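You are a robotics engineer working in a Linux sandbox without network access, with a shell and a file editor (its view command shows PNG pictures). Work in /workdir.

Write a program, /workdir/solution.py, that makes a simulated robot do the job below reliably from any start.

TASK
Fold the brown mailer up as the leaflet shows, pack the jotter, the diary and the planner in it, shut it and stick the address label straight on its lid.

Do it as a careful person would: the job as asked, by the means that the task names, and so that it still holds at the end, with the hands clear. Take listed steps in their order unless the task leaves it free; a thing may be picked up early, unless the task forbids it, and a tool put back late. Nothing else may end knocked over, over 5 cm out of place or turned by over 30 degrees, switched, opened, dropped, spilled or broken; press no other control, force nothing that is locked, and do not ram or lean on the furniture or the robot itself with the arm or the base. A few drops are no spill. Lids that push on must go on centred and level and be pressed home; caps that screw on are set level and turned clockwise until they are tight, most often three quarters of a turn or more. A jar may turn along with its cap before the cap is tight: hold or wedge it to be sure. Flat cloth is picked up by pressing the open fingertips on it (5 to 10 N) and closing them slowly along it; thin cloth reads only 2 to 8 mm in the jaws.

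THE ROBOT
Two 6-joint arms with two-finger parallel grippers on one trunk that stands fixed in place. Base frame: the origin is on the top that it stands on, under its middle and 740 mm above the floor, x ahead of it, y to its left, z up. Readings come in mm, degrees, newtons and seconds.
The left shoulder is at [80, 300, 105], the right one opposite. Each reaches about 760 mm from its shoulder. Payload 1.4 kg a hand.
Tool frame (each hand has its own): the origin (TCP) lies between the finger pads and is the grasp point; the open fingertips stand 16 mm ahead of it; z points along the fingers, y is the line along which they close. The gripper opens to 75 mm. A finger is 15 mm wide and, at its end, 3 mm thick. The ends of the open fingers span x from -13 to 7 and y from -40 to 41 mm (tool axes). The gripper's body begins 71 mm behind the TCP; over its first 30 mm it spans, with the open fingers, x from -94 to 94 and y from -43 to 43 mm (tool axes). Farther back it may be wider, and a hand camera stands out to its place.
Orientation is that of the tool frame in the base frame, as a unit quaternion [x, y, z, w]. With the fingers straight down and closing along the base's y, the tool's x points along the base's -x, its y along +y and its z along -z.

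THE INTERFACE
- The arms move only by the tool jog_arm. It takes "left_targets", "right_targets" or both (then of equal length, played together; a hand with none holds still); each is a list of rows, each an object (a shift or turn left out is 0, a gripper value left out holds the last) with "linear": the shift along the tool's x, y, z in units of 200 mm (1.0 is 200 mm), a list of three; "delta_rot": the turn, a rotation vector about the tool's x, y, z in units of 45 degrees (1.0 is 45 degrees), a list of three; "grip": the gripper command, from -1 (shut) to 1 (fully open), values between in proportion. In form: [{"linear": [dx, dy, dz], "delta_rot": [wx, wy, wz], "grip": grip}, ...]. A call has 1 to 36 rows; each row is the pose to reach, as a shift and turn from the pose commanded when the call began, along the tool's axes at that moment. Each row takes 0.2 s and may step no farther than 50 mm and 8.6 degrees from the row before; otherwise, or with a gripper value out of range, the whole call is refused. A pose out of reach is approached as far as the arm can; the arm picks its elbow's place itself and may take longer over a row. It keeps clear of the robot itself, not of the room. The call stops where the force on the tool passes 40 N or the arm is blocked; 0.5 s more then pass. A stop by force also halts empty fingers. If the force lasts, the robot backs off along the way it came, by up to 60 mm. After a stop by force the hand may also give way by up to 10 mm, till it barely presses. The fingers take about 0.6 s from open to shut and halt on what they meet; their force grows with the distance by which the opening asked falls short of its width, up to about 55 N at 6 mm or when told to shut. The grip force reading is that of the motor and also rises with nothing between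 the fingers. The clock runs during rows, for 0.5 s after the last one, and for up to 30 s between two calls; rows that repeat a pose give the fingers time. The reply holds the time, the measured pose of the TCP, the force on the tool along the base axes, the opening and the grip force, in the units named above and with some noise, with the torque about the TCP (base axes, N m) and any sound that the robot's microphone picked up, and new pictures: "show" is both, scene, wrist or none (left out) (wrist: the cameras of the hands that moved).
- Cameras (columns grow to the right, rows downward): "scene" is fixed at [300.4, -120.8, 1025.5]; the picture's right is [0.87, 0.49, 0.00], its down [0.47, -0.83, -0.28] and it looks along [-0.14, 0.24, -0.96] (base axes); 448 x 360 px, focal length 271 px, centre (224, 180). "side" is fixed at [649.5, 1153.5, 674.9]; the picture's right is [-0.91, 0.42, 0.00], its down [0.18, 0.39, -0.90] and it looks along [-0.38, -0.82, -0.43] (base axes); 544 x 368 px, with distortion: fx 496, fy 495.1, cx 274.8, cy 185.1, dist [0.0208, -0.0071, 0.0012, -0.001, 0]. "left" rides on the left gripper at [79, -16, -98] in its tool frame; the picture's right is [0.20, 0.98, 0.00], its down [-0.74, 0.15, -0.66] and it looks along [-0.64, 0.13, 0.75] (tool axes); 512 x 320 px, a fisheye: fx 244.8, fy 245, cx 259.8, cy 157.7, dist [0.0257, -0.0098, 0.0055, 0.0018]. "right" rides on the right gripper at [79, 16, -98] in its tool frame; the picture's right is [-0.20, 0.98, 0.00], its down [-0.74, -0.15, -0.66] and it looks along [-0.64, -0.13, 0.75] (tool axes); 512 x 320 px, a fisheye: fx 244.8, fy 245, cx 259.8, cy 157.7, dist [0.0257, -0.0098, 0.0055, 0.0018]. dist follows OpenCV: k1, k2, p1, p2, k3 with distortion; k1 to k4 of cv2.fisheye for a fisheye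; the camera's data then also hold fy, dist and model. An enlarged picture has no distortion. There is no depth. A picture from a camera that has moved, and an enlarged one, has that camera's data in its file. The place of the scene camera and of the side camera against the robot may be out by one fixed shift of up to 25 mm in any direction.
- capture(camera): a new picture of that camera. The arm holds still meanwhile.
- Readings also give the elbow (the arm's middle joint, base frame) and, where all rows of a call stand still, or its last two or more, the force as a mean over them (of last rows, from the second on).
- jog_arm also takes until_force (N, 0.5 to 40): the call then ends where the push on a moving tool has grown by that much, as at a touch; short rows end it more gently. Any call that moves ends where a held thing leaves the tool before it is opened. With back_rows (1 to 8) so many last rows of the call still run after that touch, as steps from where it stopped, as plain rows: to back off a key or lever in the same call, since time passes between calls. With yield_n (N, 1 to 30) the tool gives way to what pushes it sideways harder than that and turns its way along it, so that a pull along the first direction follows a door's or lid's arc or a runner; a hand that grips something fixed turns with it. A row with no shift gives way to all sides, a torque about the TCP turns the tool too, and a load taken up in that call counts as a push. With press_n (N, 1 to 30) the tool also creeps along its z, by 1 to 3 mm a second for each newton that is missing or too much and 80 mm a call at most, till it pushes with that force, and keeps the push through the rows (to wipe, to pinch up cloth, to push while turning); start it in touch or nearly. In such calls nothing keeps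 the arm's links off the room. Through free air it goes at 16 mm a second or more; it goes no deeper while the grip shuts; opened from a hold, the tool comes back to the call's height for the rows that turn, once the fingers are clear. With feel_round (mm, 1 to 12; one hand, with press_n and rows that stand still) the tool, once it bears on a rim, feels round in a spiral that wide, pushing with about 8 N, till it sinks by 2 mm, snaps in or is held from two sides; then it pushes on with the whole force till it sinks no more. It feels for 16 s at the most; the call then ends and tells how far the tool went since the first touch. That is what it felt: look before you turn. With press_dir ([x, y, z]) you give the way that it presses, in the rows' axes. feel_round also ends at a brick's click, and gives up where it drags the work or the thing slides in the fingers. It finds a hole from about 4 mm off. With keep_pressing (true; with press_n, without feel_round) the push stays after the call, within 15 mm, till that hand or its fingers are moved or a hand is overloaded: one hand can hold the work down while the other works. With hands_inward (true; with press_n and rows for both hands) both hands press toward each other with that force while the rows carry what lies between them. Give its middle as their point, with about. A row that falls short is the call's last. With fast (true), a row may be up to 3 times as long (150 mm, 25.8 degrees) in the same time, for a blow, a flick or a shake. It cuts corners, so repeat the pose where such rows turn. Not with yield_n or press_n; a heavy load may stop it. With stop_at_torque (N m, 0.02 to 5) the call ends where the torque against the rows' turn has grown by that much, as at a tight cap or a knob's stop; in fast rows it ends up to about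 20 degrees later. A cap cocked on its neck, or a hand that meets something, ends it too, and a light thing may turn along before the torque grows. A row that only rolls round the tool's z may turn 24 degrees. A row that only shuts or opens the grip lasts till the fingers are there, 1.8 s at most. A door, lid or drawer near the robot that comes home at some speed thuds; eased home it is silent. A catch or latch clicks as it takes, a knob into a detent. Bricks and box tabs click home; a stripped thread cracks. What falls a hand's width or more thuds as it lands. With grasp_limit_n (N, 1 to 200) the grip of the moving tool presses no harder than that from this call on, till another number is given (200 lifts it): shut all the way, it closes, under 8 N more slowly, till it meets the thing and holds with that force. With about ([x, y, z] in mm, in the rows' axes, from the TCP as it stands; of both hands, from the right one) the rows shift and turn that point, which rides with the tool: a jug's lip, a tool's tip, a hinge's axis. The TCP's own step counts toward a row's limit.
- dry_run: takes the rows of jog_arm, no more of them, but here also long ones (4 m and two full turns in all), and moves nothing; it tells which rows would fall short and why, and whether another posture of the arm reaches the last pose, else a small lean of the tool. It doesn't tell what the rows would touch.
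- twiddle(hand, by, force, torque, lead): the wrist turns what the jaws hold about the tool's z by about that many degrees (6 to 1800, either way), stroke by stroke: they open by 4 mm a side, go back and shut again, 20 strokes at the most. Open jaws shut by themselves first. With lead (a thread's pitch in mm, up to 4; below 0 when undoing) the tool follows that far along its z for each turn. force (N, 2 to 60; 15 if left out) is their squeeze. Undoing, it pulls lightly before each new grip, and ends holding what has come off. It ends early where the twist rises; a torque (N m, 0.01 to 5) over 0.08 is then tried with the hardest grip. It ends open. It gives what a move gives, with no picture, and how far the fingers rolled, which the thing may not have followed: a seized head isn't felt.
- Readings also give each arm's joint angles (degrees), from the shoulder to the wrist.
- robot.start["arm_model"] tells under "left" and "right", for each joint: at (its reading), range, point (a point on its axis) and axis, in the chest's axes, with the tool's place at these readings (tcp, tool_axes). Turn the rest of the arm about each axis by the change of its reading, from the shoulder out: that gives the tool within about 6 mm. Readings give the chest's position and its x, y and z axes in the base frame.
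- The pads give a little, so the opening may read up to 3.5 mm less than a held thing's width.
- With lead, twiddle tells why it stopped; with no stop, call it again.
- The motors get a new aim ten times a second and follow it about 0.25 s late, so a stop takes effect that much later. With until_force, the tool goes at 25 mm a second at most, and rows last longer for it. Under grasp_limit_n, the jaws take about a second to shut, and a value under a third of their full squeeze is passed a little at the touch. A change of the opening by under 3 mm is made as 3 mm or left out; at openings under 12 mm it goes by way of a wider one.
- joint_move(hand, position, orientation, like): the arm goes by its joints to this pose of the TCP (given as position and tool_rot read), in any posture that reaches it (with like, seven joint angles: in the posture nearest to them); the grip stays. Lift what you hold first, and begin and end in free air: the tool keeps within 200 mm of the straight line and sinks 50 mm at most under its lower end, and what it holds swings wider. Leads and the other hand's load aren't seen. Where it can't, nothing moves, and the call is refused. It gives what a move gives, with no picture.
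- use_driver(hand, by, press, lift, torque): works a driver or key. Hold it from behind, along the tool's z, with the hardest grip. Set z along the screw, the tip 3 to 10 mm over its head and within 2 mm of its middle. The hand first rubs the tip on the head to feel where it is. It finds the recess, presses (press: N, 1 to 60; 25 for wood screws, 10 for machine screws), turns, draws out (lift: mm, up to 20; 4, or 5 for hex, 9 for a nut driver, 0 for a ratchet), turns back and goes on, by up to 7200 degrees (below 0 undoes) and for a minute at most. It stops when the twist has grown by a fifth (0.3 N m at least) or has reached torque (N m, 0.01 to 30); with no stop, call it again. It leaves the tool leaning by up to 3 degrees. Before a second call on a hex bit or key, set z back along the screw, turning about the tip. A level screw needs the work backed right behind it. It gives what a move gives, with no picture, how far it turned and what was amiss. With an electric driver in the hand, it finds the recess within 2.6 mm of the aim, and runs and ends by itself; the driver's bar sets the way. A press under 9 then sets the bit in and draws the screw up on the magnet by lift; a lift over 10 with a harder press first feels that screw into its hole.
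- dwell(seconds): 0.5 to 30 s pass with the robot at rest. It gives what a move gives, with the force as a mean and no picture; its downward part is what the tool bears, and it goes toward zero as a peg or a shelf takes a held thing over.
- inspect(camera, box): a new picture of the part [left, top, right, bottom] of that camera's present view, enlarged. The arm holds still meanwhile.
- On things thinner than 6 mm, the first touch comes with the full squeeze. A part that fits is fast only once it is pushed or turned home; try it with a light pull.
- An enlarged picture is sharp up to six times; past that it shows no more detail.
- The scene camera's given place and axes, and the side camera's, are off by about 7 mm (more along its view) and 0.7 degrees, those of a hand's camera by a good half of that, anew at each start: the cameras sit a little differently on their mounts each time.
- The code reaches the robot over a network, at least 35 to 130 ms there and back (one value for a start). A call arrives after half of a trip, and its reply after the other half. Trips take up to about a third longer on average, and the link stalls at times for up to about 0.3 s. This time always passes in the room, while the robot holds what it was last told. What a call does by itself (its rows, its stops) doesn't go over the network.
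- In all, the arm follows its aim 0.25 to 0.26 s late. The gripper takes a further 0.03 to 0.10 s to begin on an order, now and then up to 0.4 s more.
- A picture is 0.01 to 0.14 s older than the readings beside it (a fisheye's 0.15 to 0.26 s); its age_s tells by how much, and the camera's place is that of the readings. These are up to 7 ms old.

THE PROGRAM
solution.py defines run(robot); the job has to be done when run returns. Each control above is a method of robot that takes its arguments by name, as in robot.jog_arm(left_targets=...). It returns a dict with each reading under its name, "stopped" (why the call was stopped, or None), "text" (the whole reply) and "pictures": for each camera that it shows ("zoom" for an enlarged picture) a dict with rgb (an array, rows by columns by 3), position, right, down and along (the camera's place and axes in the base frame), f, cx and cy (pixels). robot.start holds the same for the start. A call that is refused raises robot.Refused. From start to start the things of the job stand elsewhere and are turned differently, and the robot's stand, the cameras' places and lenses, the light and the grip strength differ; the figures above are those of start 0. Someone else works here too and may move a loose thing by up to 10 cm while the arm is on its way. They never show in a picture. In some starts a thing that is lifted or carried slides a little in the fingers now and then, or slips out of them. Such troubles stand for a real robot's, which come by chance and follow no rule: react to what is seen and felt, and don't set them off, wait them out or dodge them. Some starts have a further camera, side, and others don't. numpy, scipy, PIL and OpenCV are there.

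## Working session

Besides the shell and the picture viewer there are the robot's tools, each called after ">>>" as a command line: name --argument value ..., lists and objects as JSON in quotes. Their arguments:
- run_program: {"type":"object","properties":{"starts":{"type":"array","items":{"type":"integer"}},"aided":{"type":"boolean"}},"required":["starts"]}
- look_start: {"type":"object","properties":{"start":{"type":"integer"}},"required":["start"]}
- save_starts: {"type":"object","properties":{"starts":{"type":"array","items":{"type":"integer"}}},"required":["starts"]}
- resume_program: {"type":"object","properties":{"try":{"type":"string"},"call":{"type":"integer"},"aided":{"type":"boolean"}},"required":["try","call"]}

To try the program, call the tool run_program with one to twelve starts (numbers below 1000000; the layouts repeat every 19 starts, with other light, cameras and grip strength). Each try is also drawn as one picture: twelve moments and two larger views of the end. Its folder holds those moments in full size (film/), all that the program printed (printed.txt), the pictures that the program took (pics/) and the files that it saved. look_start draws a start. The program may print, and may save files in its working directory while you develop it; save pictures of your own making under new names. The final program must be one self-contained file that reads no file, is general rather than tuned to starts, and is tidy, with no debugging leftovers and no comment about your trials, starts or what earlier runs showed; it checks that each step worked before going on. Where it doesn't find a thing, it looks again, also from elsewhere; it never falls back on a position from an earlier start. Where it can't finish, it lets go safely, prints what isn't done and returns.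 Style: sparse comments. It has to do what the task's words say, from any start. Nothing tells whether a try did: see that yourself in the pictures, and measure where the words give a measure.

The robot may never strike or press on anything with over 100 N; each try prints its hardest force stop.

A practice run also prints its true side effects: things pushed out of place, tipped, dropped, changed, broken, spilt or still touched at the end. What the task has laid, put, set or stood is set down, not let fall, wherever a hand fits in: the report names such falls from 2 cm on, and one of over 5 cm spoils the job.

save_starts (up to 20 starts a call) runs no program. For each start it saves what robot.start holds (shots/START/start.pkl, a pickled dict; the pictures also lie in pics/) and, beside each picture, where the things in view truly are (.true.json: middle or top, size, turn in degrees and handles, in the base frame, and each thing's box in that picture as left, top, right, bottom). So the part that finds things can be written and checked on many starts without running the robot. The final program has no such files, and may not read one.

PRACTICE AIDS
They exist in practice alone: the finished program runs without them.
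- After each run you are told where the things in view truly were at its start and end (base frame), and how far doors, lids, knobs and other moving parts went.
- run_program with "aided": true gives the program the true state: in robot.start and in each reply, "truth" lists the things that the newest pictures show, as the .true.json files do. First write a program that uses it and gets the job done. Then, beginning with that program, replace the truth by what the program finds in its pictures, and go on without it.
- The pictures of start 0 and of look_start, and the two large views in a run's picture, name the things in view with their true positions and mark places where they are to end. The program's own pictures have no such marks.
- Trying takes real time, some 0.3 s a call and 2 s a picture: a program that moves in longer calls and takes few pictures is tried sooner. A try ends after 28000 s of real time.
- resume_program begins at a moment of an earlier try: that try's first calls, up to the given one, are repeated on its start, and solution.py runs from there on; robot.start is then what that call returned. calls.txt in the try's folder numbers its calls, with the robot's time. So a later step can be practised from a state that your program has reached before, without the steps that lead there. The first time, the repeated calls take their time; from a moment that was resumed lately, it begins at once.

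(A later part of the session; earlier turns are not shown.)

View /workdir/v/a.png

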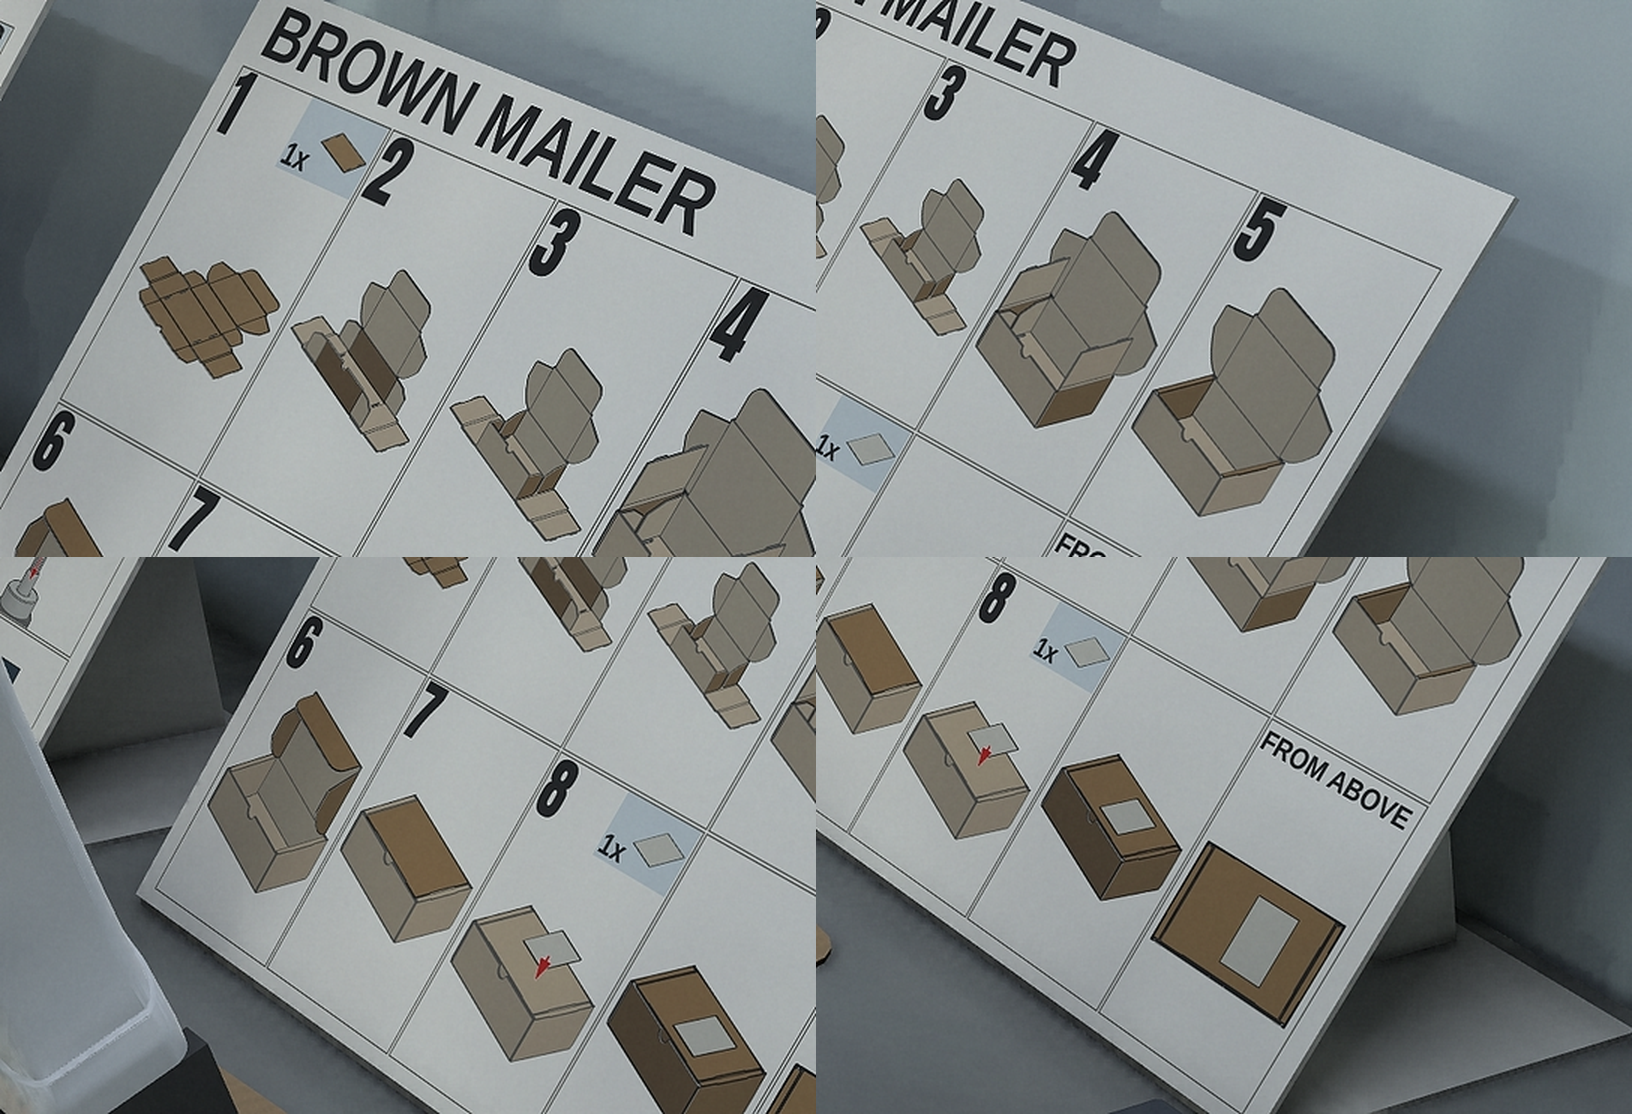

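View /workdir/v/b.png

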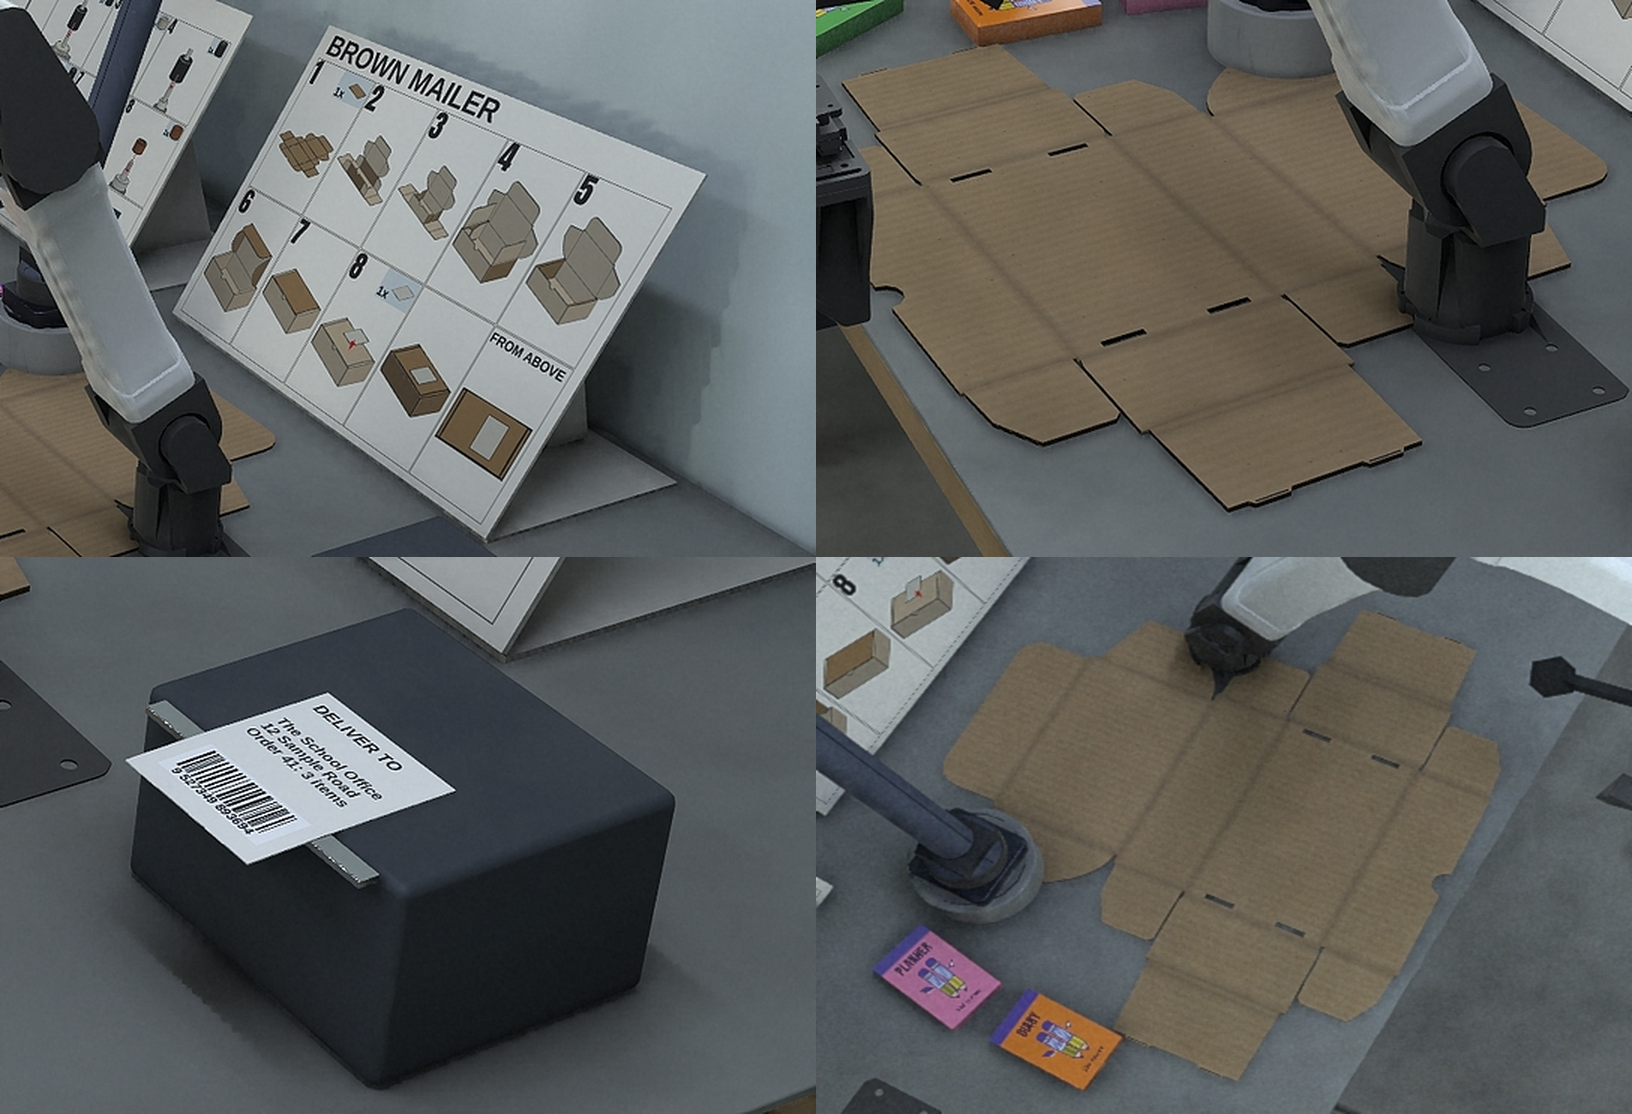

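```bash
cd /workdir; pip list 2>/dev/null | head -40; which gcc g++ cc clang; cat > solution.py <<'E'
import numpy as np, time
def run(robot):
    print([m for m in dir(robot) if not m.startswith('_')])
    r=robot.jog_arm(left_targets=[{"linear":[0,0,-0.25*k/2]} for k in range(1,3)])
    print(r['text']); print(r.keys())
    def shot():
        c=robot.start['pictures']['side']
        p=np.array(r['left_position'])+[0,0,75]-c['position']
        u=c['cx']+c['f']*p@c['right']/(p@c['along']); v=c['cy']+c['f']*p@c['down']/(p@c['along'])
        robot.inspect(camera='side',box=[int(u-80),int(v-55),int(u+80),int(v+55)])
    shot()
    r=robot.jog_arm(left_targets=[{"grip":-1}]*4,show='wrist')
    print(r['text'])
    shot()
    r=robot.jog_arm(left_targets=[{"delta_rot":[0,0,k/6]} for k in range(1,13)],show='wrist')
    print(r['text'])
    shot()
    r=robot.jog_arm(left_targets=[{"grip":1}]*4)
    shot()
    r=robot.jog_arm(left_targets=[{"delta_rot":[0,0,-k/6]} for k in range(1,25)],show='wrist')
    shot()
    r=robot.dry_run(left_targets=[{"linear":[-2,0,0]}])
    print(r)
    r=robot.jog_arm(left_targets=[{"grip":-1}]*4)
    shot()
    r=robot.inspect(camera='left',box=[160,60,360,190])
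    print(r)
E
```

```text
which: no gcc in (/usr/local/sbin:/usr/local/bin:/usr/sbin:/usr/bin:/sbin:/bin)
which: no g++ in (/usr/local/sbin:/usr/local/bin:/usr/sbin:/usr/bin:/sbin:/bin)
which: no cc in (/usr/local/sbin:/usr/local/bin:/usr/sbin:/usr/bin:/sbin:/bin)
which: no clang in (/usr/local/sbin:/usr/local/bin:/usr/sbin:/usr/bin:/sbin:/bin)
```

>>> run_program --starts '[1]' --aided true

```text
start 1: the program ran to its end; ended at 15 s after 14 calls; force stops 0; side effects: none; picture: runs/003_start1/film.png
truly, at the start (base frame, mm): brown mailer middle [240.0, 153.0, 2.0], turned 84.0 degrees; jotter middle [303.0, -129.0, 8.0], turned 105.0 degrees; brown mailer inside top [236.0, 154.0, 3.0], turned 84.0 degrees; diary middle [193.0, -196.0, 8.0], turned 93.0 degrees; planner middle [83.0, -112.0, 8.0], turned 106.0 degrees; address label middle [217.0, 475.0, 75.0], turned 107.0 degrees; brown mailer right front ear middle [341.0, 265.0, 2.0], turned to -0.0 degrees (shut 90.0, open 0.0); spare roller middle [258.0, -350.0, 17.0], turned 90.0 degrees; brown mailer right wall top middle [256.0, 319.0, 2.0], turned to 0.0 degrees (shut 90.0, open 0.0); brown mailer right outer wall middle [253.0, 284.0, 2.0], turned to -0.0 degrees (shut 90.0, open 0.0); brown mailer right inner wall middle [259.0, 354.0, 2.0], turned to 0.0 degrees (shut 90.0, open 0.0); brown mailer front wall middle [331.0, 144.0, 2.0], turned to 0.0 degrees (shut 90.0, open 0.0); brown mailer right back ear middle [162.0, 283.0, 2.0], turned to 0.0 degrees (shut 90.0, open 0.0); nylon spacer middle [198.0, -500.0, 122.0], turned 90.0 degrees; rubber roller middle [198.0, -500.0, 145.0], turned 90.0 degrees; worn roller middle [198.0, -500.0, 99.0], turned 90.0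 degrees
truly, at the end (base frame, mm): brown mailer middle [240.0, 153.0, 2.0], turned 84.0 degrees; jotter middle [303.0, -129.0, 8.0], turned 105.0 degrees; brown mailer inside top [236.0, 154.0, 3.0], turned 84.0 degrees; diary middle [193.0, -196.0, 8.0], turned 93.0 degrees; planner middle [83.0, -112.0, 8.0], turned 106.0 degrees; address label middle [217.0, 475.0, 75.0], turned 107.0 degrees; brown mailer right front ear middle [341.0, 265.0, 2.0], turned to -0.0 degrees (shut 90.0, open 0.0); spare roller middle [258.0, -350.0, 17.0], turned 90.0 degrees; brown mailer right wall top middle [256.0, 319.0, 2.0], turned to 0.0 degrees (shut 90.0, open 0.0); brown mailer right outer wall middle [253.0, 284.0, 2.0], turned to -0.0 degrees (shut 90.0, open 0.0); brown mailer right inner wall middle [259.0, 354.0, 2.0], turned to 0.0 degrees (shut 90.0, open 0.0); brown mailer front wall middle [331.0, 144.0, 2.0], turned to 0.0 degrees (shut 90.0, open 0.0); brown mailer right back ear middle [162.0, 283.0, 2.0], turned to 0.0 degrees (shut 90.0, open 0.0); nylon spacer middle [198.0, -500.0, 122.0], turned 90.0 degrees; rubber roller middle [198.0, -500.0, 145.0], turned 90.0 degrees; worn roller middle [198.0, -500.0, 99.0], turned 90.0 degrees
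truly, parts that move: brown mailer right front ear turns from 90 (shut) to 0 (open) degrees: -0 at the start, -0 to -0 on the way, -0 at the end; brown mailer right wall top turns from 90 (shut) to 0 (open) degrees: 0 at the start, 0 to 0 on the way, 0 at the end; brown mailer right outer wall turns from 90 (shut) to 0 (open) degrees: -0 at the start, -0 to -0 on the way, -0 at the end; brown mailer right inner wall turns from 90 (shut) to 0 (open) degrees: 0 at the start, 0 to 0 on the way, 0 at the end; brown mailer front wall turns from 90 (shut) to 0 (open) degrees: 0 at the start, 0 to 0 on the way, 0 at the end; brown mailer right back ear turns from 90 (shut) to 0 (open) degrees: 0 at the start, 0 to 0 on the way, 0 at the end
uter wall', 'centre': [253.0, 284.0, 2.0], 'moves': 'turns', 'axis': [1.0, -0.1, 0.0], 'pivot': [249.0, 251.0, 2.0], 'now': -0.0, 'shut_open': [90.0, 0.0]}, {'name': 'brown mailer right inner wall', 'centre': [259.0, 354.0, 2.0], 'handles': [[262.0, 379.0, 2.0]], 'moves': 'turns', 'axis': [1.0, -0.1, 0.0], 'pivot': [256.0, 323.0, 2.0], 'now': 0.0, 'shut_open': [90.0, 0.0]}, {'name': 'brown mailer front wall', 'centre': [331.0, 144.0, 2.0], 'moves': 'turns', 'axis': [-0.1, -1.0, 0.0], 'pivot': [298.0, 148.0, 2.0], 'now': 0.0, 'shut_open': [90.0, 0.0]}, {'name': 'brown mailer right back ear', 'centre': [162.0, 283.0, 2.0], 'handles': [[168.0, 303.0, 2.0]], 'moves': 'turns', 'axis': [1.0, -0.1, 0.0], 'pivot': [157.0, 257.0, 2.0], 'now': 0.0, 'shut_open': [90.0, 0.0]}, {'name': 'nylon spacer', 'centre': [198.0, -500.0, 122.0], 'size': [20.0, 20.0, 12.0], 'yaw': 90.0, 'tilt': 0, 'foot_top_z': [116.0, 128.0]}, {'name': 'rubber roller', 'centre': [198.0, -500.0, 145.0], 'size': [32.0, 32.0, 34.0], 'yaw': 90.0, 'tilt': 0, 'foot_top_z': [128.0, 162.0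]}, {'name': 'worn roller', 'centre': [198.0, -500.0, 99.0], 'size': [32.0, 32.0, 34.0], 'yaw': 90.0, 'tilt': 0, 'foot_top_z': [82.0, 116.0]}], 'pictures': {'zoom': {'position': array([414.4, 222. , 255.4]), 'right': array([-0.9789, -0.2042, -0.0105]), 'down': array([-0.1605,  0.7359,  0.6578]), 'along': array([-0.1267,  0.6455, -0.7531]), 'f': 562.1, 'cx': 255.3, 'cy': 341.4, 'age_s': 0.166, 'rgb': array([[[119, 126, 133],
        [118, 126, 132],
        [118, 126, 132],
        ...,
        [157, 143, 121],
        [155, 141, 117],
        [156, 141, 118]],

       [[118, 125, 132],
        [119, 126, 133],
        [118, 126, 132],
        ...,
        [156, 140, 118],
        [156, 141, 118],
        [155, 141, 118]],

       [[117, 124, 130],
        [118, 124, 131],
        [119, 126, 132],
        ...,
        [155, 141, 118],
        [156, 141, 119],
        [155, 141, 118]],

       ...,

       [[ 84,  88,  91],
        [ 83,  86,  90],
        [ 83,  86,  89],
        ...,
        [230, 238, 243],
        [230, 237, 242],
        [231, 238, 243]],

       [[ 82,  86,  89],
        [ 81,  84,  88],
        [ 81,  84,  87],
        ...,
        [213, 220, 226],
        [208, 215, 220],
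        [199, 206, 210]],

       [[ 81,  85,  88],
        [ 81,  84,  88],
        [ 79,  82,  86],
        ...,
        [131, 138, 144],
        [125, 133, 138],
        [115, 123, 127]]], shape=(512, 512, 3), dtype=uint8)}}}
```

```bash
cd /workdir; head -c 2200 runs/003_start1/printed.txt; echo ...; grep -a "^{'stopped" runs/003_start1/printed.txt | cut -c1-500; cat runs/003_start1/calls.txt; cat > mont.py <<'E'
import sys,glob
from PIL import Image, ImageDraw
def mont(fs,cols,w,out):
    ims=[Image.open(f).convert('RGB') for f in fs]
    ims=[im.resize((w,int(im.height*w/im.width)),Image.LANCZOS) for im in ims]
    rows=[ims[i:i+cols] for i in range(0,len(ims),cols)]
    W=Image.new('RGB',(cols*w,sum(max(i.height for i in r) for r in rows)))
    y=0;k=0;d=ImageDraw.Draw(W)
    for r in rows:
        for j,im in enumerate(r):
            W.paste(im,(j*w,y)); d.text((j*w+3,y+2),fs[k].split('/')[-1][:-4],fill=(255,255,0));k+=1
        y+=max(i.height for i in r)
    W.save(out)
if __name__=='__main__':
    mont(sys.argv[4:],int(sys.argv[2]),int(sys.argv[3]),sys.argv[1])
E
python3 mont.py v/a.png 3 544 runs/003_start1/pics/00[1-9]*.png runs/003_start1/pics/01*.png
```

```text
['Refused', 'start']
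clock: 1.0
left_position: [398.1, 298.5, 156.2]
left_tool_rot: [-0.002, 1.0, 0.002, 0.005]
left_contact_force: [-2.7, -0.5, -1.3]
left_torque: [-0.01, 0.01, -0.02]
left_opening: 74.9
left_grip_force: 0.0
left_joint angles: [0.3, 25.3, 0.0, 66.2, 87.8, 90.2, 0.4]
left_elbow: [193.0, 298.9, 344.1]
left hand out of reach, approached as far as the arm can: row 2 (row 2: joint 4 at its end (1 is at the shoulder); short by 25.0 mm and 0.0 degrees)
right_position: [398.8, -298.0, 130.9]
right_tool_rot: [0.004, 1.0, 0.001, 0.002]
right_contact_force: [0.2, 0.2, -0.8]
right_torque: [0.0, -0.02, 0.0]
right_opening: 74.9
right_grip_force: 0.0
right_joint angles: [0.2, 24.9, 0.0, 72.7, 82.2, 89.9, 0.6]
right_elbow: [190.9, -299.9, 343.9]
left joints allow a turn about the tool's z of: [120.0, -120.0]
chest position: [0.1, -0.0, 104.9]
chest axes: [[1.0, 0.0, 0.0], [0.0, 1.0, 0.0], [0.0, 0.0, 1.0]]
dict_keys(['stopped', 'text', 'clock', 'left_position', 'left_tool_rot', 'left_contact_force', 'left_torque', 'left_opening', 'left_grip_force', 'left_joint angles', 'left_elbow', 'left hand out of reach, approached as far as the arm can', 'right_position', 'right_tool_rot', 'right_contact_force', 'right_torque', 'right_opening', 'right_grip_force', 'right_joint angles', 'right_elbow', "left joints allow a turn about the tool's z of", 'chest position', 'chest axes', 'truth', 'pictures'])
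clock: 2.8
left_position: [397.5, 298.4, 155.8]
left_tool_rot: [-0.001, 1.0, 0.002, 0.004]
left_contact_force: [-0.8, 0.1, -0.7]
left_mean force: [0.0, -0.12, -0.27]
left_torque: [-0.01, -0.02, 0.0]
left_opening: 0.0
left_grip_force: 44.7
left_joint angles: [0.3, 25.2, 0.0, 66.5, 87.7, 90.2, 0.4]
left_elbow: [192.0, 298.9, 344.0]
right_position: [398.8, -298.0, 130.9]
right_tool_rot: [0.004, 1.0, 0.001, 0.002]
right_contact_force: [0.2, 0.2, -0.5]
right_mean force: [-0.06, 0.19, -0.19]
right_torque: [0.02, -0.02, -0.01]
right_opening: 74.9
right_grip_force: 0.1
right_joint angles: [0.2, 24.9, 0.0, 72.7, 82.2, 89.9, 0.6]
right_elbow: [190.9, -299.9, 343.9]
left joints allow a turn about the tool's z of: [120.0, -120.0]
chest position: [0.1, -0.0, 104.9]
chest axes: [[1.0, 0.0, ...
{'stopped': None, 'text': 'left hand would fall short: row 1 (row 1: joint 4 at its end (1 is at the shoulder); short by 253.0 mm and 0.0 degrees; no clear posture reaches the last pose from here; it does with the tool turned by [21.0, -21.0, 0.0] degrees about the base axes)', 'left hand would fall short': 'row 1 (row 1: joint 4 at its end (1 is at the shoulder); short by 253.0 mm and 0.0 degrees; no clear posture reaches the last pose from here; it does with the tool turned by [21.0, -21.0, 0.
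{'stopped': None, 'text': '2.30 times; it has an f, cx and cy of its own', '2.30 times; it has an f, cx and cy of its own': '', 'truth': [{'name': 'brown mailer', 'centre': [240.0, 153.0, 2.0], 'size': [196.0, 118.0, 3.0], 'yaw': 84.0, 'tilt': 0, 'foot_top_z': [0.0, 3.0]}, {'name': 'jotter', 'centre': [303.0, -129.0, 8.0], 'size': [54.0, 85.0, 16.0], 'yaw': 105.0, 'tilt': 0, 'foot_top_z': [0.0, 16.0]}, {'name': 'brown mailer inside', 'top': [236.0, 154.0, 3.0], 'size': [152.0, 91.0], 'yaw': 84.0
1 1.0 s jog_arm
2 1.0 s inspect
3 2.8 s jog_arm
4 2.8 s inspect
5 5.8 s jog_arm
6 5.8 s inspect
7 7.6 s jog_arm
8 7.6 s inspect
9 13.0 s jog_arm
10 13.0 s inspect
11 13.1 s dry_run
12 14.8 s jog_arm
13 14.9 s inspect
14 14.9 s inspect
```

View /workdir/v/a.png

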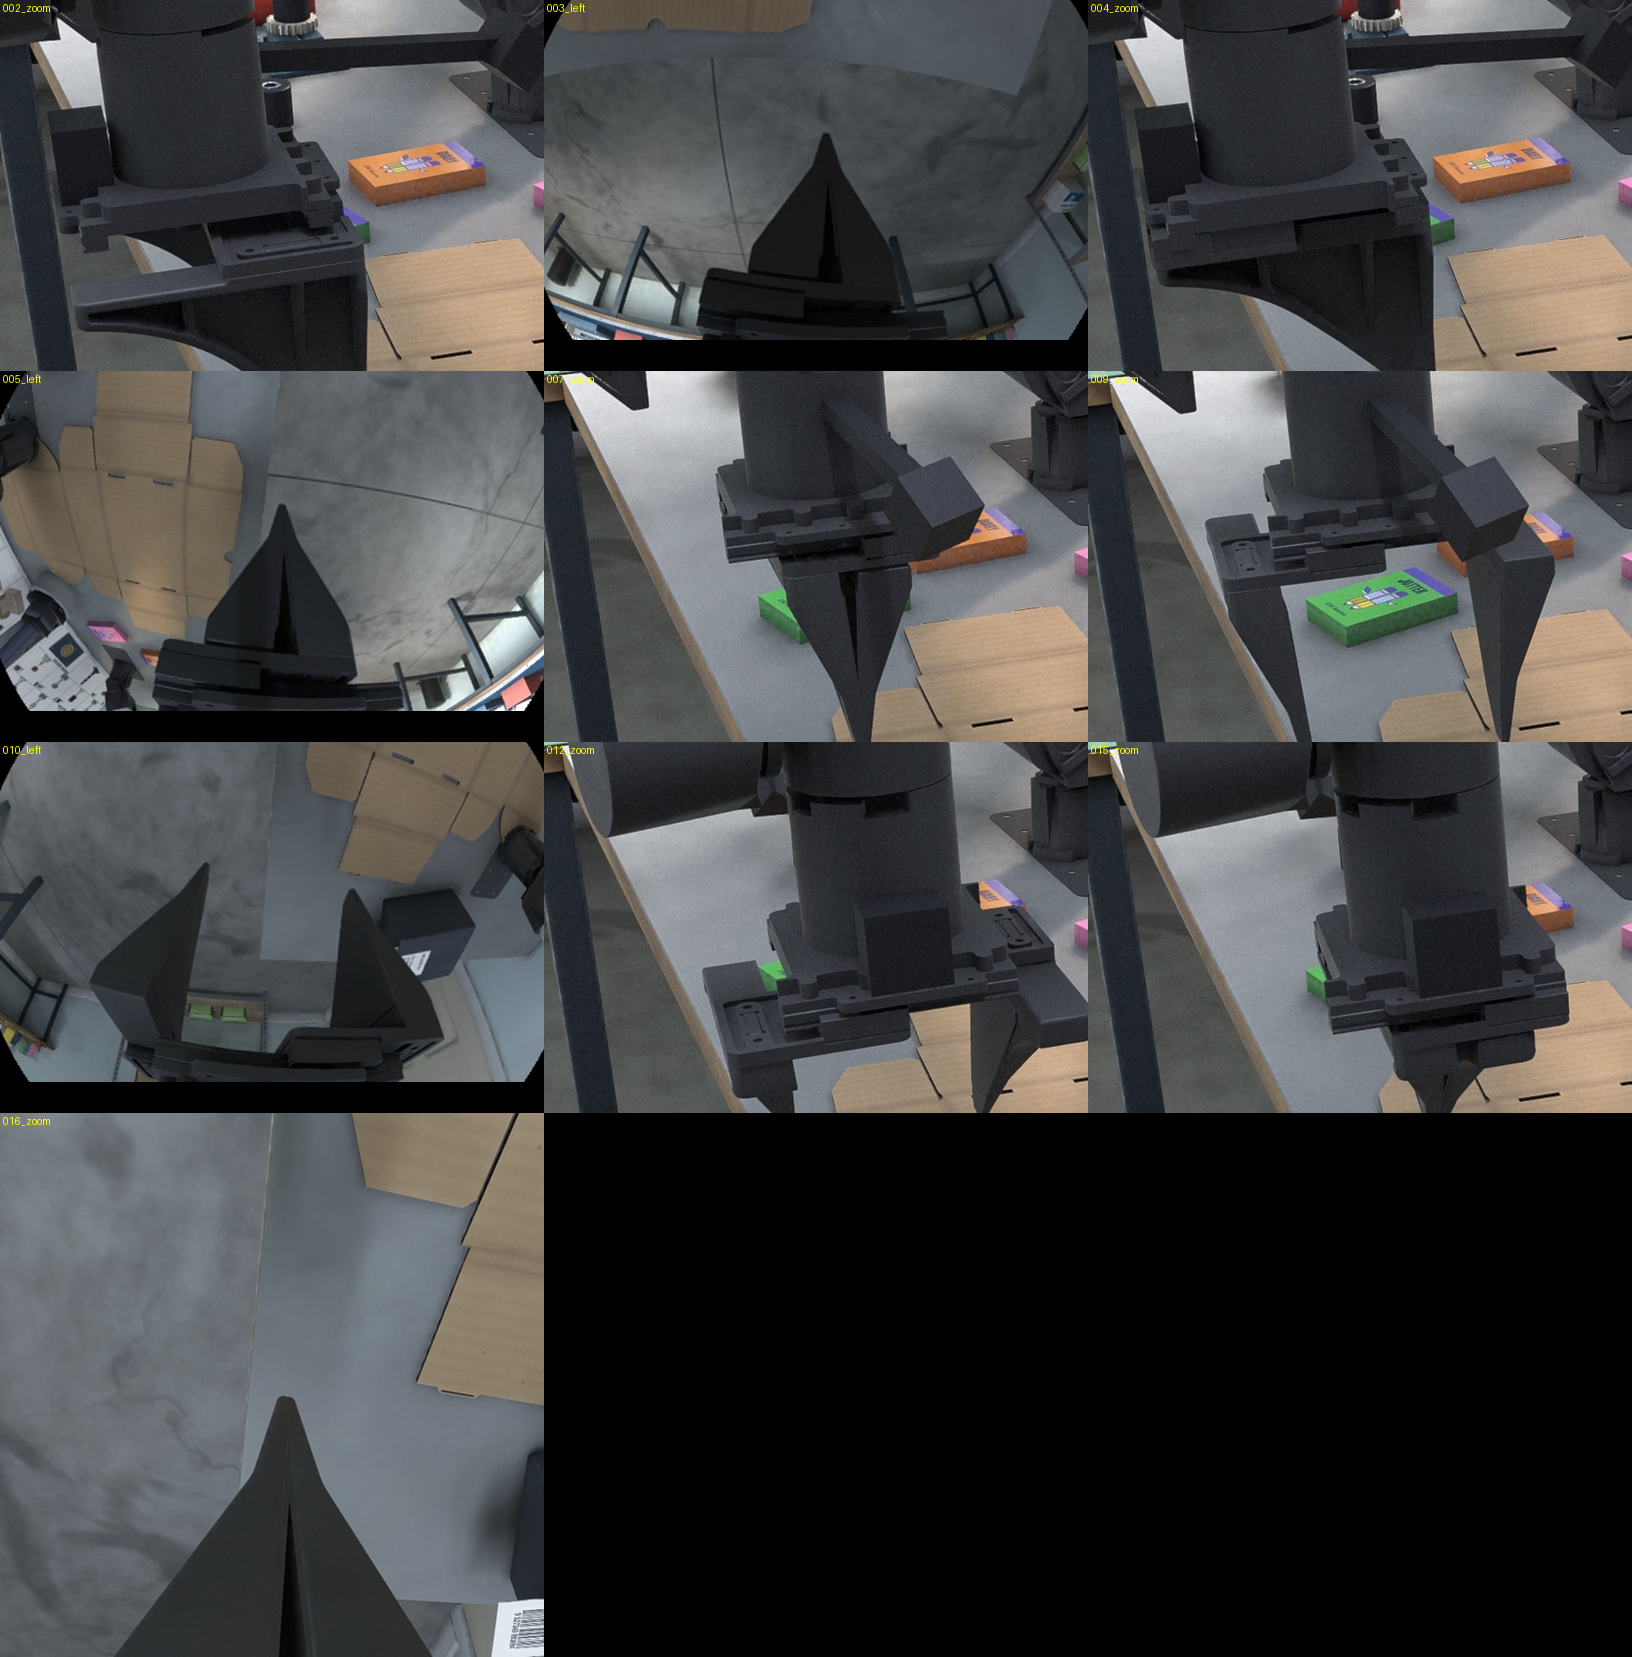

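```bash
cd /workdir; mkdir -p src; cat > src/base.py <<'E'
import math
import numpy as np
import cv2
from scipy.spatial.transform import Rotation as Rot
from scipy.optimize import least_squares

EX, EY, EZ = np.eye(3)
JOINTS = [0, 1, 3, 4, 5, 6]


def vec(*a):
    return np.array(a, float)


def unit(v):
    v = np.asarray(v, float)
    return v / np.linalg.norm(v)


def rot(axis, deg):
    x, y, z = axis
    c, s = math.cos(math.radians(deg)), math.sin(math.radians(deg))
    k = 1 - c
    return np.array([[c + x * x * k, x * y * k - z * s, x * z * k + y * s],
                     [x * y * k + z * s, c + y * y * k, y * z * k - x * s],
                     [x * z * k - y * s, y * z * k + x * s, c + z * z * k]])


def rotvec(R):
    return np.degrees(Rot.from_matrix(R).as_rotvec())


def from_rotvec(w):
    a = float(np.linalg.norm(w))
    return rot(np.asarray(w) / a, a) if a > 1e-9 else np.eye(3)


def pose(p=(0, 0, 0), R=None):
    T = np.eye(4)
    T[:3, 3] = p
    if R is not None:
        T[:3, :3] = R
    return T


def inv(T):
    return pose(-T[:3, :3].T @ T[:3, 3], T[:3, :3].T)


def apply(T, P):
    return np.asarray(P, float) @ T[:3, :3].T + T[:3, 3]


def hinge(point, axis, deg):
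    R = rot(axis, deg)
    return pose(point - R @ point, R)


def blend(A, B, t):
    w = rotvec(A[:3, :3].T @ B[:3, :3])
    return pose(A[:3, 3] + t * (B[:3, 3] - A[:3, 3]), A[:3, :3] @ from_rotvec(t * w))


def gap(A, B):
    return np.linalg.norm(A[:3, 3] - B[:3, 3]), np.linalg.norm(rotvec(A[:3, :3].T @ B[:3, :3]))


def wrap(a, period=360.0):
    return (a + period / 2) % period - period / 2


def aim(z, x=None, y=None):
    """Tool axes with the fingers along z, and x or y as near as may be to the one given."""
    z = unit(z)
    if x is not None:
        y = unit(np.cross(z, x))
    x = unit(np.cross(y, z))
    return np.column_stack([x, np.cross(z, x), z])


class Kinematics:
    def __init__(self, model, chest):
        self.q0 = np.array(model['at'])[JOINTS]
        self.lo, self.hi = np.array(model['range'])[JOINTS].T
        self.point = np.array(model['point'])[JOINTS] + chest
        self.axis = np.array([unit(model['axis'][j]) for j in JOINTS])
        axes = np.array(model['tool_axes']).T
        self.tool = pose(np.array(model['tcp']) + chest, Rot.from_matrix(axes).as_matrix())

    def chain(self, q):
        T, links = np.eye(4), []
        for j in range(6):
            T = T @ hinge(self.point[j], self.axis[j], q[j] - self.q0[j])
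            links.append(T)
        return links

    def forward(self, q):
        return self.chain(q)[-1] @ self.tool

    def jacobian(self, q):
        """The tool's pose and its change per radian of each joint (mm, radians)."""
        links = self.chain(q)
        T = links[-1] @ self.tool
        axes = np.array([L[:3, :3] @ a for L, a in zip(links, self.axis)])
        points = np.array([apply(L, p) for L, p in zip(links, self.point)])
        return T, np.vstack([np.cross(axes, T[:3, 3] - points).T, axes.T])

    def inverse(self, goal, q):
        """Joint angles near q for a pose, and by how much they miss it."""
        q = np.array(q, float)
        scale = vec(1, 1, 1, 200, 200, 200)
        for _ in range(40):
            T, J = self.jacobian(q)
            e = np.r_[goal[:3, 3] - T[:3, 3], np.radians(rotvec(goal[:3, :3] @ T[:3, :3].T))] * scale
            if np.linalg.norm(e) < 0.02:
                break
            J = J * scale[:, None]
            step = np.degrees(np.linalg.solve(J.T @ J + 20 * np.eye(6), J.T @ e))
            q = q + step * min(1, 25 / np.abs(step).max())
        return q, float(np.linalg.norm(e))

    def margin(self, q):
        return float(min((q - self.lo).min(), (self.hi - q).min()))
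E
cat > t_kin.py <<'E'
import pickle,sys
exec(open('src/base.py').read())
s=pickle.load(open('shots/1/start.pkl','rb'))
K={h:Kinematics(s['arm_model'][h],np.array(s['chest position'])) for h in ('left','right')}
k=K['left']
print(k.forward(np.array([0.3, 25.3, 66.2, 87.8, 90.2, 0.4])))
for i in range(4):
    s=pickle.load(open(f'shots/{i}/start.pkl','rb'))
    k=Kinematics(s['arm_model']['left'],np.array(s['chest position']))
    z=np.array([0,0,90,0,90,0.]); L=k.chain(z)
    print(np.round([apply(l,p) for l,p in zip(L,k.point)],1).tolist(), np.round(k.forward(z)[:3],3).tolist())
    print(s['text'].split('\n')[1:4], {c:(np.round(p['f']),p['rgb'].shape) for c,p in s['pictures'].items()})
for i in range(19):
    s=pickle.load(open(f'shots/{i}/start.pkl','rb'))
    out=[]
    for h in('left','right'):
        T=pose(s[h+'_position'],Rot.from_quat(s[h+'_tool_rot']).as_matrix()); p=s['pictures'][h]
        out.append((np.round(apply(inv(T),p['position'])).tolist(),np.round(T[:3,:3].T@p['along'],2).tolist(),p['f'],p['cx'],p['cy'],p.get('model'),p['rgb'].shape[:2]))
    print(i,out[0],out[1][:2], s['pictures']['scene']['rgb'].shape[:2],s['pictures']['scene'].get('model'))
E
python3 t_kin.py
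```

```text
[[-9.99925718e-01 -1.76388861e-03  1.20601612e-02  3.98301849e+02]
 [-1.72160043e-03  9.99992337e-01  3.51591854e-03  2.98554616e+02]
 [-1.20662705e-02  3.49489459e-03 -9.99921092e-01  1.56319097e+02]
 [ 0.00000000e+00  0.00000000e+00  0.00000000e+00  1.00000000e+00]]
[[60.1, 300.0, 64.1], [80.1, 300.0, 105.0], [80.1, 300.0, 369.1], [325.1, 300.0, 429.0], [399.1, 299.9, 468.4], [434.4, 300.0, 429.0]] [[0.0, -0.0, 1.0, 565.368], [0.0, 1.0, 0.0, 299.963], [-1.0, 0.0, 0.0, 384.951]]
['left_position: [398.6, 297.9, 124.9]', 'left_tool_rot: [-0.002, 1.0, -0.001, 0.002]', 'left_contact_force: [0.1, -0.2, 0.5]'] {'scene': (np.float64(271.0), (360, 448, 3)), 'right': (np.float64(245.0), (320, 512, 3)), 'left': (np.float64(245.0), (320, 512, 3)), 'side': (np.float64(496.0), (368, 544, 3))}
[[60.1, 300.0, 64.0], [80.1, 300.0, 104.9], [80.1, 300.0, 369.0], [325.1, 300.0, 428.9], [399.1, 300.0, 468.3], [434.3, 300.0, 428.8]] [[-0.0, -0.0, 1.0, 565.372], [0.0, 1.0, 0.0, 300.059], [-1.0, 0.0, -0.0, 384.779]]
['left_position: [399.1, 299.2, 131.7]', 'left_tool_rot: [-0.002, 1.0, 0.002, 0.003]', 'left_contact_force: [-0.5, 0.4, -0.9]'] {'scene': (np.float64(378.0), (360, 448, 3)), 'right': (np.float64(245.0), (320, 512, 3)), 'left': (np.float64(245.0), (320, 512, 3)), 'side': (np.float64(496.0), (368, 544, 3))}
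[[60.1, 299.9, 64.1], [80.1, 299.9, 105.0], [80.1, 299.8, 369.1], [325.0, 299.9, 429.0], [399.0, 299.9, 468.6], [434.3, 299.9, 429.1]] [[0.0, 0.0, 1.0, 565.312], [0.0, 1.0, -0.0, 299.922], [-1.0, 0.0, 0.0, 385.079]]
['left_position: [400.1, 297.4, 111.4]', 'left_tool_rot: [0.0, 1.0, -0.003, 0.003]', 'left_contact_force: [-0.7, 0.0, 0.5]'] {'scene': (np.float64(451.0), (360, 448, 3)), 'right': (np.float64(245.0), (320, 512, 3)), 'left': (np.float64(245.0), (320, 512, 3)), 'side': (np.float64(496.0), (368, 544, 3))}
[[59.8, 299.9, 64.0], [79.8, 299.9, 104.9], [79.8, 299.9, 368.9], [324.8, 299.9, 429.0], [398.8, 299.9, 468.4], [434.1, 300.0, 428.9]] [[0.0, -0.0, 1.0, 565.143], [-0.0, 1.0, 0.0, 299.926], [-1.0, -0.0, 0.0, 385.016]]
['left_position: [398.5, 297.8, 131.0]', 'left_tool_rot: [-0.001, 1.0, -0.002, 0.002]', 'left_contact_force: [-0.9, 0.1, 0.5]'] {'scene': (np.float64(275.0), (360, 448, 3)), 'right': (np.float64(245.0), (320, 512, 3)), 'left': (np.float64(245.0), (320, 512, 3)), 'side': (np.float64(467.0), (368, 544, 3))}
0 ([79.0, -16.0, -98.0], [-0.64, 0.13, 0.75], 244.8, 259.8, 157.7, 'fisheye', (320, 512)) ([79.0, 16.0, -98.0], [-0.64, -0.13, 0.75]) (360, 448) None
1 ([78.0, -17.0, -98.0], [-0.64, 0.13, 0.75], 244.8, 259.8, 157.7, 'fisheye', (320, 512)) ([76.0, 16.0, -96.0], [-0.64, -0.13, 0.75]) (360, 448) None
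2 ([79.0, -17.0, -98.0], [-0.64, 0.13, 0.75], 244.8, 259.8, 157.7, 'fisheye', (320, 512)) ([78.0, 16.0, -98.0], [-0.64, -0.13, 0.75]) (360, 448) None
3 ([79.0, -16.0, -99.0], [-0.64, 0.13, 0.76], 244.8, 259.8, 157.7, 'fisheye', (320, 512)) ([78.0, 17.0, -99.0], [-0.64, -0.14, 0.75]) (360, 448) None
4 ([79.0, -17.0, -99.0], [-0.64, 0.13, 0.76], 244.8, 259.8, 157.7, 'fisheye', (320, 512)) ([79.0, 16.0, -99.0], [-0.64, -0.13, 0.75]) (360, 448) None
5 ([78.0, -16.0, -98.0], [-0.64, 0.13, 0.75], 244.8, 259.8, 157.7, 'fisheye', (320, 512)) ([79.0, 16.0, -98.0], [-0.64, -0.13, 0.75]) (360, 448) None
6 ([79.0, -17.0, -98.0], [-0.64, 0.13, 0.75], 244.8, 259.8, 157.7, 'fisheye', (320, 512)) ([78.0, 16.0, -98.0], [-0.64, -0.13, 0.75]) (360, 448) None
7 ([78.0, -17.0, -98.0], [-0.64, 0.13, 0.76], 244.8, 259.8, 157.7, 'fisheye', (320, 512)) ([79.0, 16.0, -98.0], [-0.64, -0.13, 0.76]) (360, 448) None
8 ([79.0, -17.0, -99.0], [-0.64, 0.13, 0.75], 244.8, 259.8, 157.7, 'fisheye', (320, 512)) ([79.0, 16.0, -99.0], [-0.64, -0.13, 0.75]) (360, 448) None
9 ([79.0, -16.0, -98.0], [-0.64, 0.13, 0.76], 244.8, 259.8, 157.7, 'fisheye', (320, 512)) ([79.0, 16.0, -98.0], [-0.64, -0.13, 0.75]) (360, 448) None
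10 ([79.0, -16.0, -98.0], [-0.64, 0.13, 0.76], 244.8, 259.8, 157.7, 'fisheye', (320, 512)) ([79.0, 16.0, -98.0], [-0.64, -0.13, 0.76]) (360, 448) None
11 ([79.0, -16.0, -99.0], [-0.64, 0.13, 0.76], 244.8, 259.8, 157.7, 'fisheye', (320, 512)) ([79.0, 16.0, -99.0], [-0.64, -0.13, 0.75]) (360, 448) None
12 ([79.0, -17.0, -98.0], [-0.64, 0.13, 0.75], 244.8, 259.8, 157.7, 'fisheye', (320, 512)) ([78.0, 16.0, -98.0], [-0.64, -0.13, 0.75]) (360, 448) None
13 ([79.0, -16.0, -98.0], [-0.64, 0.13, 0.76], 244.8, 259.8, 157.7, 'fisheye', (320, 512)) ([79.0, 16.0, -98.0], [-0.64, -0.13, 0.75]) (360, 448) None
14 ([79.0, -17.0, -98.0], [-0.64, 0.13, 0.75], 244.8, 259.8, 157.7, 'fisheye', (320, 512)) ([78.0, 16.0, -98.0], [-0.64, -0.13, 0.75]) (360, 448) None
15 ([79.0, -17.0, -98.0], [-0.64, 0.13, 0.75], 244.8, 259.8, 157.7, 'fisheye', (320, 512)) ([78.0, 16.0, -99.0], [-0.64, -0.13, 0.75]) (360, 448) None
16 ([79.0, -16.0, -99.0], [-0.64, 0.13, 0.75], 244.8, 259.8, 157.7, 'fisheye', (320, 512)) ([79.0, 16.0, -99.0], [-0.64, -0.13, 0.75]) (360, 448) None
17 ([79.0, -16.0, -99.0], [-0.64, 0.13, 0.76], 244.8, 259.8, 157.7, 'fisheye', (320, 512)) ([79.0, 16.0, -98.0], [-0.64, -0.13, 0.76]) (360, 448) None
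18 ([79.0, -16.0, -99.0], [-0.64, 0.13, 0.75], 244.8, 259.8, 157.7, 'fisheye', (320, 512)) ([77.0, 16.0, -96.0], [-0.64, -0.13, 0.75]) (360, 448) None
```

```bash
cd /workdir; cat > src/dev.py <<'E'
import pickle, io, os, time


class Recorder:
    def __init__(self, robot):
        self.r = robot
        self.start = robot.start
        self.Refused = robot.Refused
        self.log = [('start', {}, self.slim(robot.start))]
        self.last = robot.start
        self.n = 0
        self.out = open('log.txt', 'w')

    def slim(self, r):
        r = dict(r)
        if r.get('pictures'):
            r['pictures'] = {c: {k: v for k, v in p.items() if k != 'rgb'} for c, p in r['pictures'].items()}
        return r

    def __getattr__(self, name):
        def call(**kw):
            self.n += 1
            r = getattr(self.r, name)(**kw)
            self.log.append((name, kw, self.slim(r)))
            self.last = r
            return r
        return call

    def say(self, *a):
        print(f'[{self.n}]', *[np.round(x, 1).tolist() if isinstance(x, np.ndarray) else round(x, 1) if isinstance(x, float) else x for x in a], file=self.out, flush=True)

    def close(self):
        pickle.dump(self.log, open('log.pkl', 'wb'))
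        self.out.close()


def short_truth(r):
    out = []
    for t in r.get('truth', []):
        n = t['name']
        if n == 'brown mailer':
            out.insert(0, f"M{[int(v) for v in t['centre']]} yaw{t['yaw']:.0f} tilt{t['tilt']}")
        elif n.startswith('brown mailer') and 'now' in t:
            if abs(t['now']) > 0.6:
                out.append(''.join(w[0] for w in n.split()[2:]).upper() + f"={t['now']:.0f}")
    return ' '.join(out)
E
cat > src/arm0.py <<'E'
class Hand:
    def __init__(self, rig, side):
        self.rig, self.side = rig, side
        s = rig.robot.start
        model = s.get('arm_model') or ARM_MODEL
        self.kin = Kinematics(model[side], vec(0, 0, 105))
        self.read(s)
        self.cmd = self.T.copy()

    def read(self, r):
        s = self.side
        if s + '_position' not in r:
            return
        self.q = np.array(r[s + '_joint angles'])[JOINTS]
        self.T = pose(r[s + '_position'], Rot.from_quat(r[s + '_tool_rot']).as_matrix())
        self.force = np.array(r.get(s + '_mean force', r[s + '_contact_force']))
        self.opening = r[s + '_opening']

    def rows(self, path, grip=None):
        out = []
        for T in path:
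            D = inv(self.cmd) @ T
            row = {'linear': (D[:3, 3] / 200).tolist(), 'delta_rot': (rotvec(D[:3, :3]) / 45).tolist()}
            if grip is not None:
                row['grip'] = grip
            out.append(row)
        return out

    def go(self, *goals, step=30, turn=8, grip=None, hold=0, **kw):
        path, at = [], self.cmd
        for G in goals:
            d, a = gap(at, G)
            n = max(1, math.ceil(d / step), math.ceil(a / turn))
            path += [blend(at, G, (i + 1) / n) for i in range(n)]
            at = G
        path += [at] * hold
        for i in range(0, len(path), 36):
            part = path[i:i + 36]
            r = self.rig.call('jog_arm', **{self.side + '_targets': self.rows(part, grip)}, **kw)
            if r['stopped'] or any('out of reach' in k for k in r):
                self.cmd = self.T.copy()
                break
            self.cmd = part[-1]
        return r

    def swing(self, G):
        r = self.rig.call('joint_move', hand=self.side, position=G[:3, 3].tolist(), orientation=Rot.from_matrix(G[:3, :3]).as_quat().tolist())
        self.cmd = G.copy()
        return r

    def grip(self, mm, **kw):
        return self.go(self.cmd, grip=mm / 37.5 - 1, **kw)


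class Rig:
    def __init__(self, robot):
        self.robot = robot
        self.L, self.R = Hand(self, 'left'), Hand(self, 'right')

    def call(self, name, **kw):
        r = getattr(self.robot, name)(**kw)
        self.L.read(r)
        self.R.read(r)
        if name in ('jog_arm', 'joint_move'):
            extra = {k: v for k, v in r.items() if not k.startswith(('left_', 'right_', 'chest', 'text', 'truth', 'pictures', 'clock', 'left joints', 'right joints')) and v}
            for h in (self.L, self.R):
                if h.side + '_targets' in kw or kw.get('hand') == h.side:
                    self.robot.say(name[:5], h.side[0], r['clock'], h.T[:3, 3], 'F', h.force, 'q', np.round(h.q), 'o', h.opening, extra or '')
        return r

    def zoom(self, cam, P, half):
        c = self.cams[cam]
        p = np.asarray(P) - c['position']
        d = p @ c['along']
        u, v, k = c['cx'] + c['f'] * (p @ c['right']) / d, c['cy'] + c['f'] * (p @ c['down']) / d, c['f'] * half / d
        H, W = c['rgb'].shape[:2]
        box = [max(0, int(u - k)), max(0, int(v - k * H / W)), min(W, int(u + k)), min(H, int(v + k * H / W))]
        r = self.call('inspect', camera=cam, box=box)
        self.robot.say('zoom', cam, short_truth(r))
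        return r


def run(robot):
    rec = Recorder(robot)
    try:
        rig = Rig(rec)
        rig.cams = dict(robot.start.get('pictures') or {})
        for c in ('scene', 'side'):
            if c not in rig.cams:
                rig.cams[c] = rec.capture(camera=c)['pictures'][c]
        main(rig, rig.L, rig.R, rec.say)
    except Exception:
        import traceback
        rec.say(traceback.format_exc())
        print('EXC')
    finally:
        rec.close()
E
python3 - <<'E'
import pickle
s=pickle.load(open('/workdir/shots/1/start.pkl','rb'))
open('/workdir/src/model.py','w').write('ARM_MODEL = '+repr(s['arm_model'])+'\n')
E
cat > mk0.sh <<'E'
#!/bin/bash
cd /workdir; cat src/base.py src/model.py src/dev.py src/arm0.py $1 > solution.py; python3 -m py_compile solution.py
E
chmod +x mk0.sh; mkdir -p exp; cat > exp/e1.py <<'E'
def down(x, y, z, az=0, lean=0, leanaz=None):
    la = az if leanaz is None else leanaz
    R = rot(rot(EZ, la) @ EY, -lean) @ rot(EZ, az) @ np.diag([-1., 1, -1])
    return pose((x, y, z), R)

def main(rig, L, R, say):
    L.swing(down(250, 620, 190, 60, 30))
    for P in [(150, 60, 0), (150, 240, 0), (300, 20, 0), (300, 150, 0), (300, 300, 0), (0, 170, 0)]:
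        rig.zoom('scene', P, 130)
    rig.zoom('scene', (170, 160, 0), 330)
    R.swing(down(330, -100, 200, 45, 45))
    rig.call('capture', camera='right')
    R.swing(down(400, -300, 130))
    for G in [down(330, 200, 140, -20, 0), down(260, 120, 140, -40, 0), down(200, 120, 150, -60, 10), down(300, 150, 140, -120, 0), down(260, 180, 100, -120, 0), down(300, 180, 130, 45, 0)]:
        L.swing(G)
        say('err', L.T[:3, 3] - G[:3, 3], rotvec(L.T[:3, :3] @ G[:3, :3].T))
        rig.call('dwell', seconds=0.5)
        rig.call('capture', camera='left')
    P = vec(430, 400, 260)
    for z, x in [((1, 0, 0), (0, 0, -1)), ((1, 0, 0), (0, 1, 0)), ((1, 0, 0), (0, -1, 0))]:
        L.swing(pose(P + [120, 0, 0], aim(z, x)))
        for g in (75, 0):
            L.grip(g)
            rig.zoom('scene', P + [90, 0, 0], 120)
            rig.zoom('side', P + [90, 0, 0], 120)
E
./mk0.sh exp/e1.py
```

```text
(no output)
```

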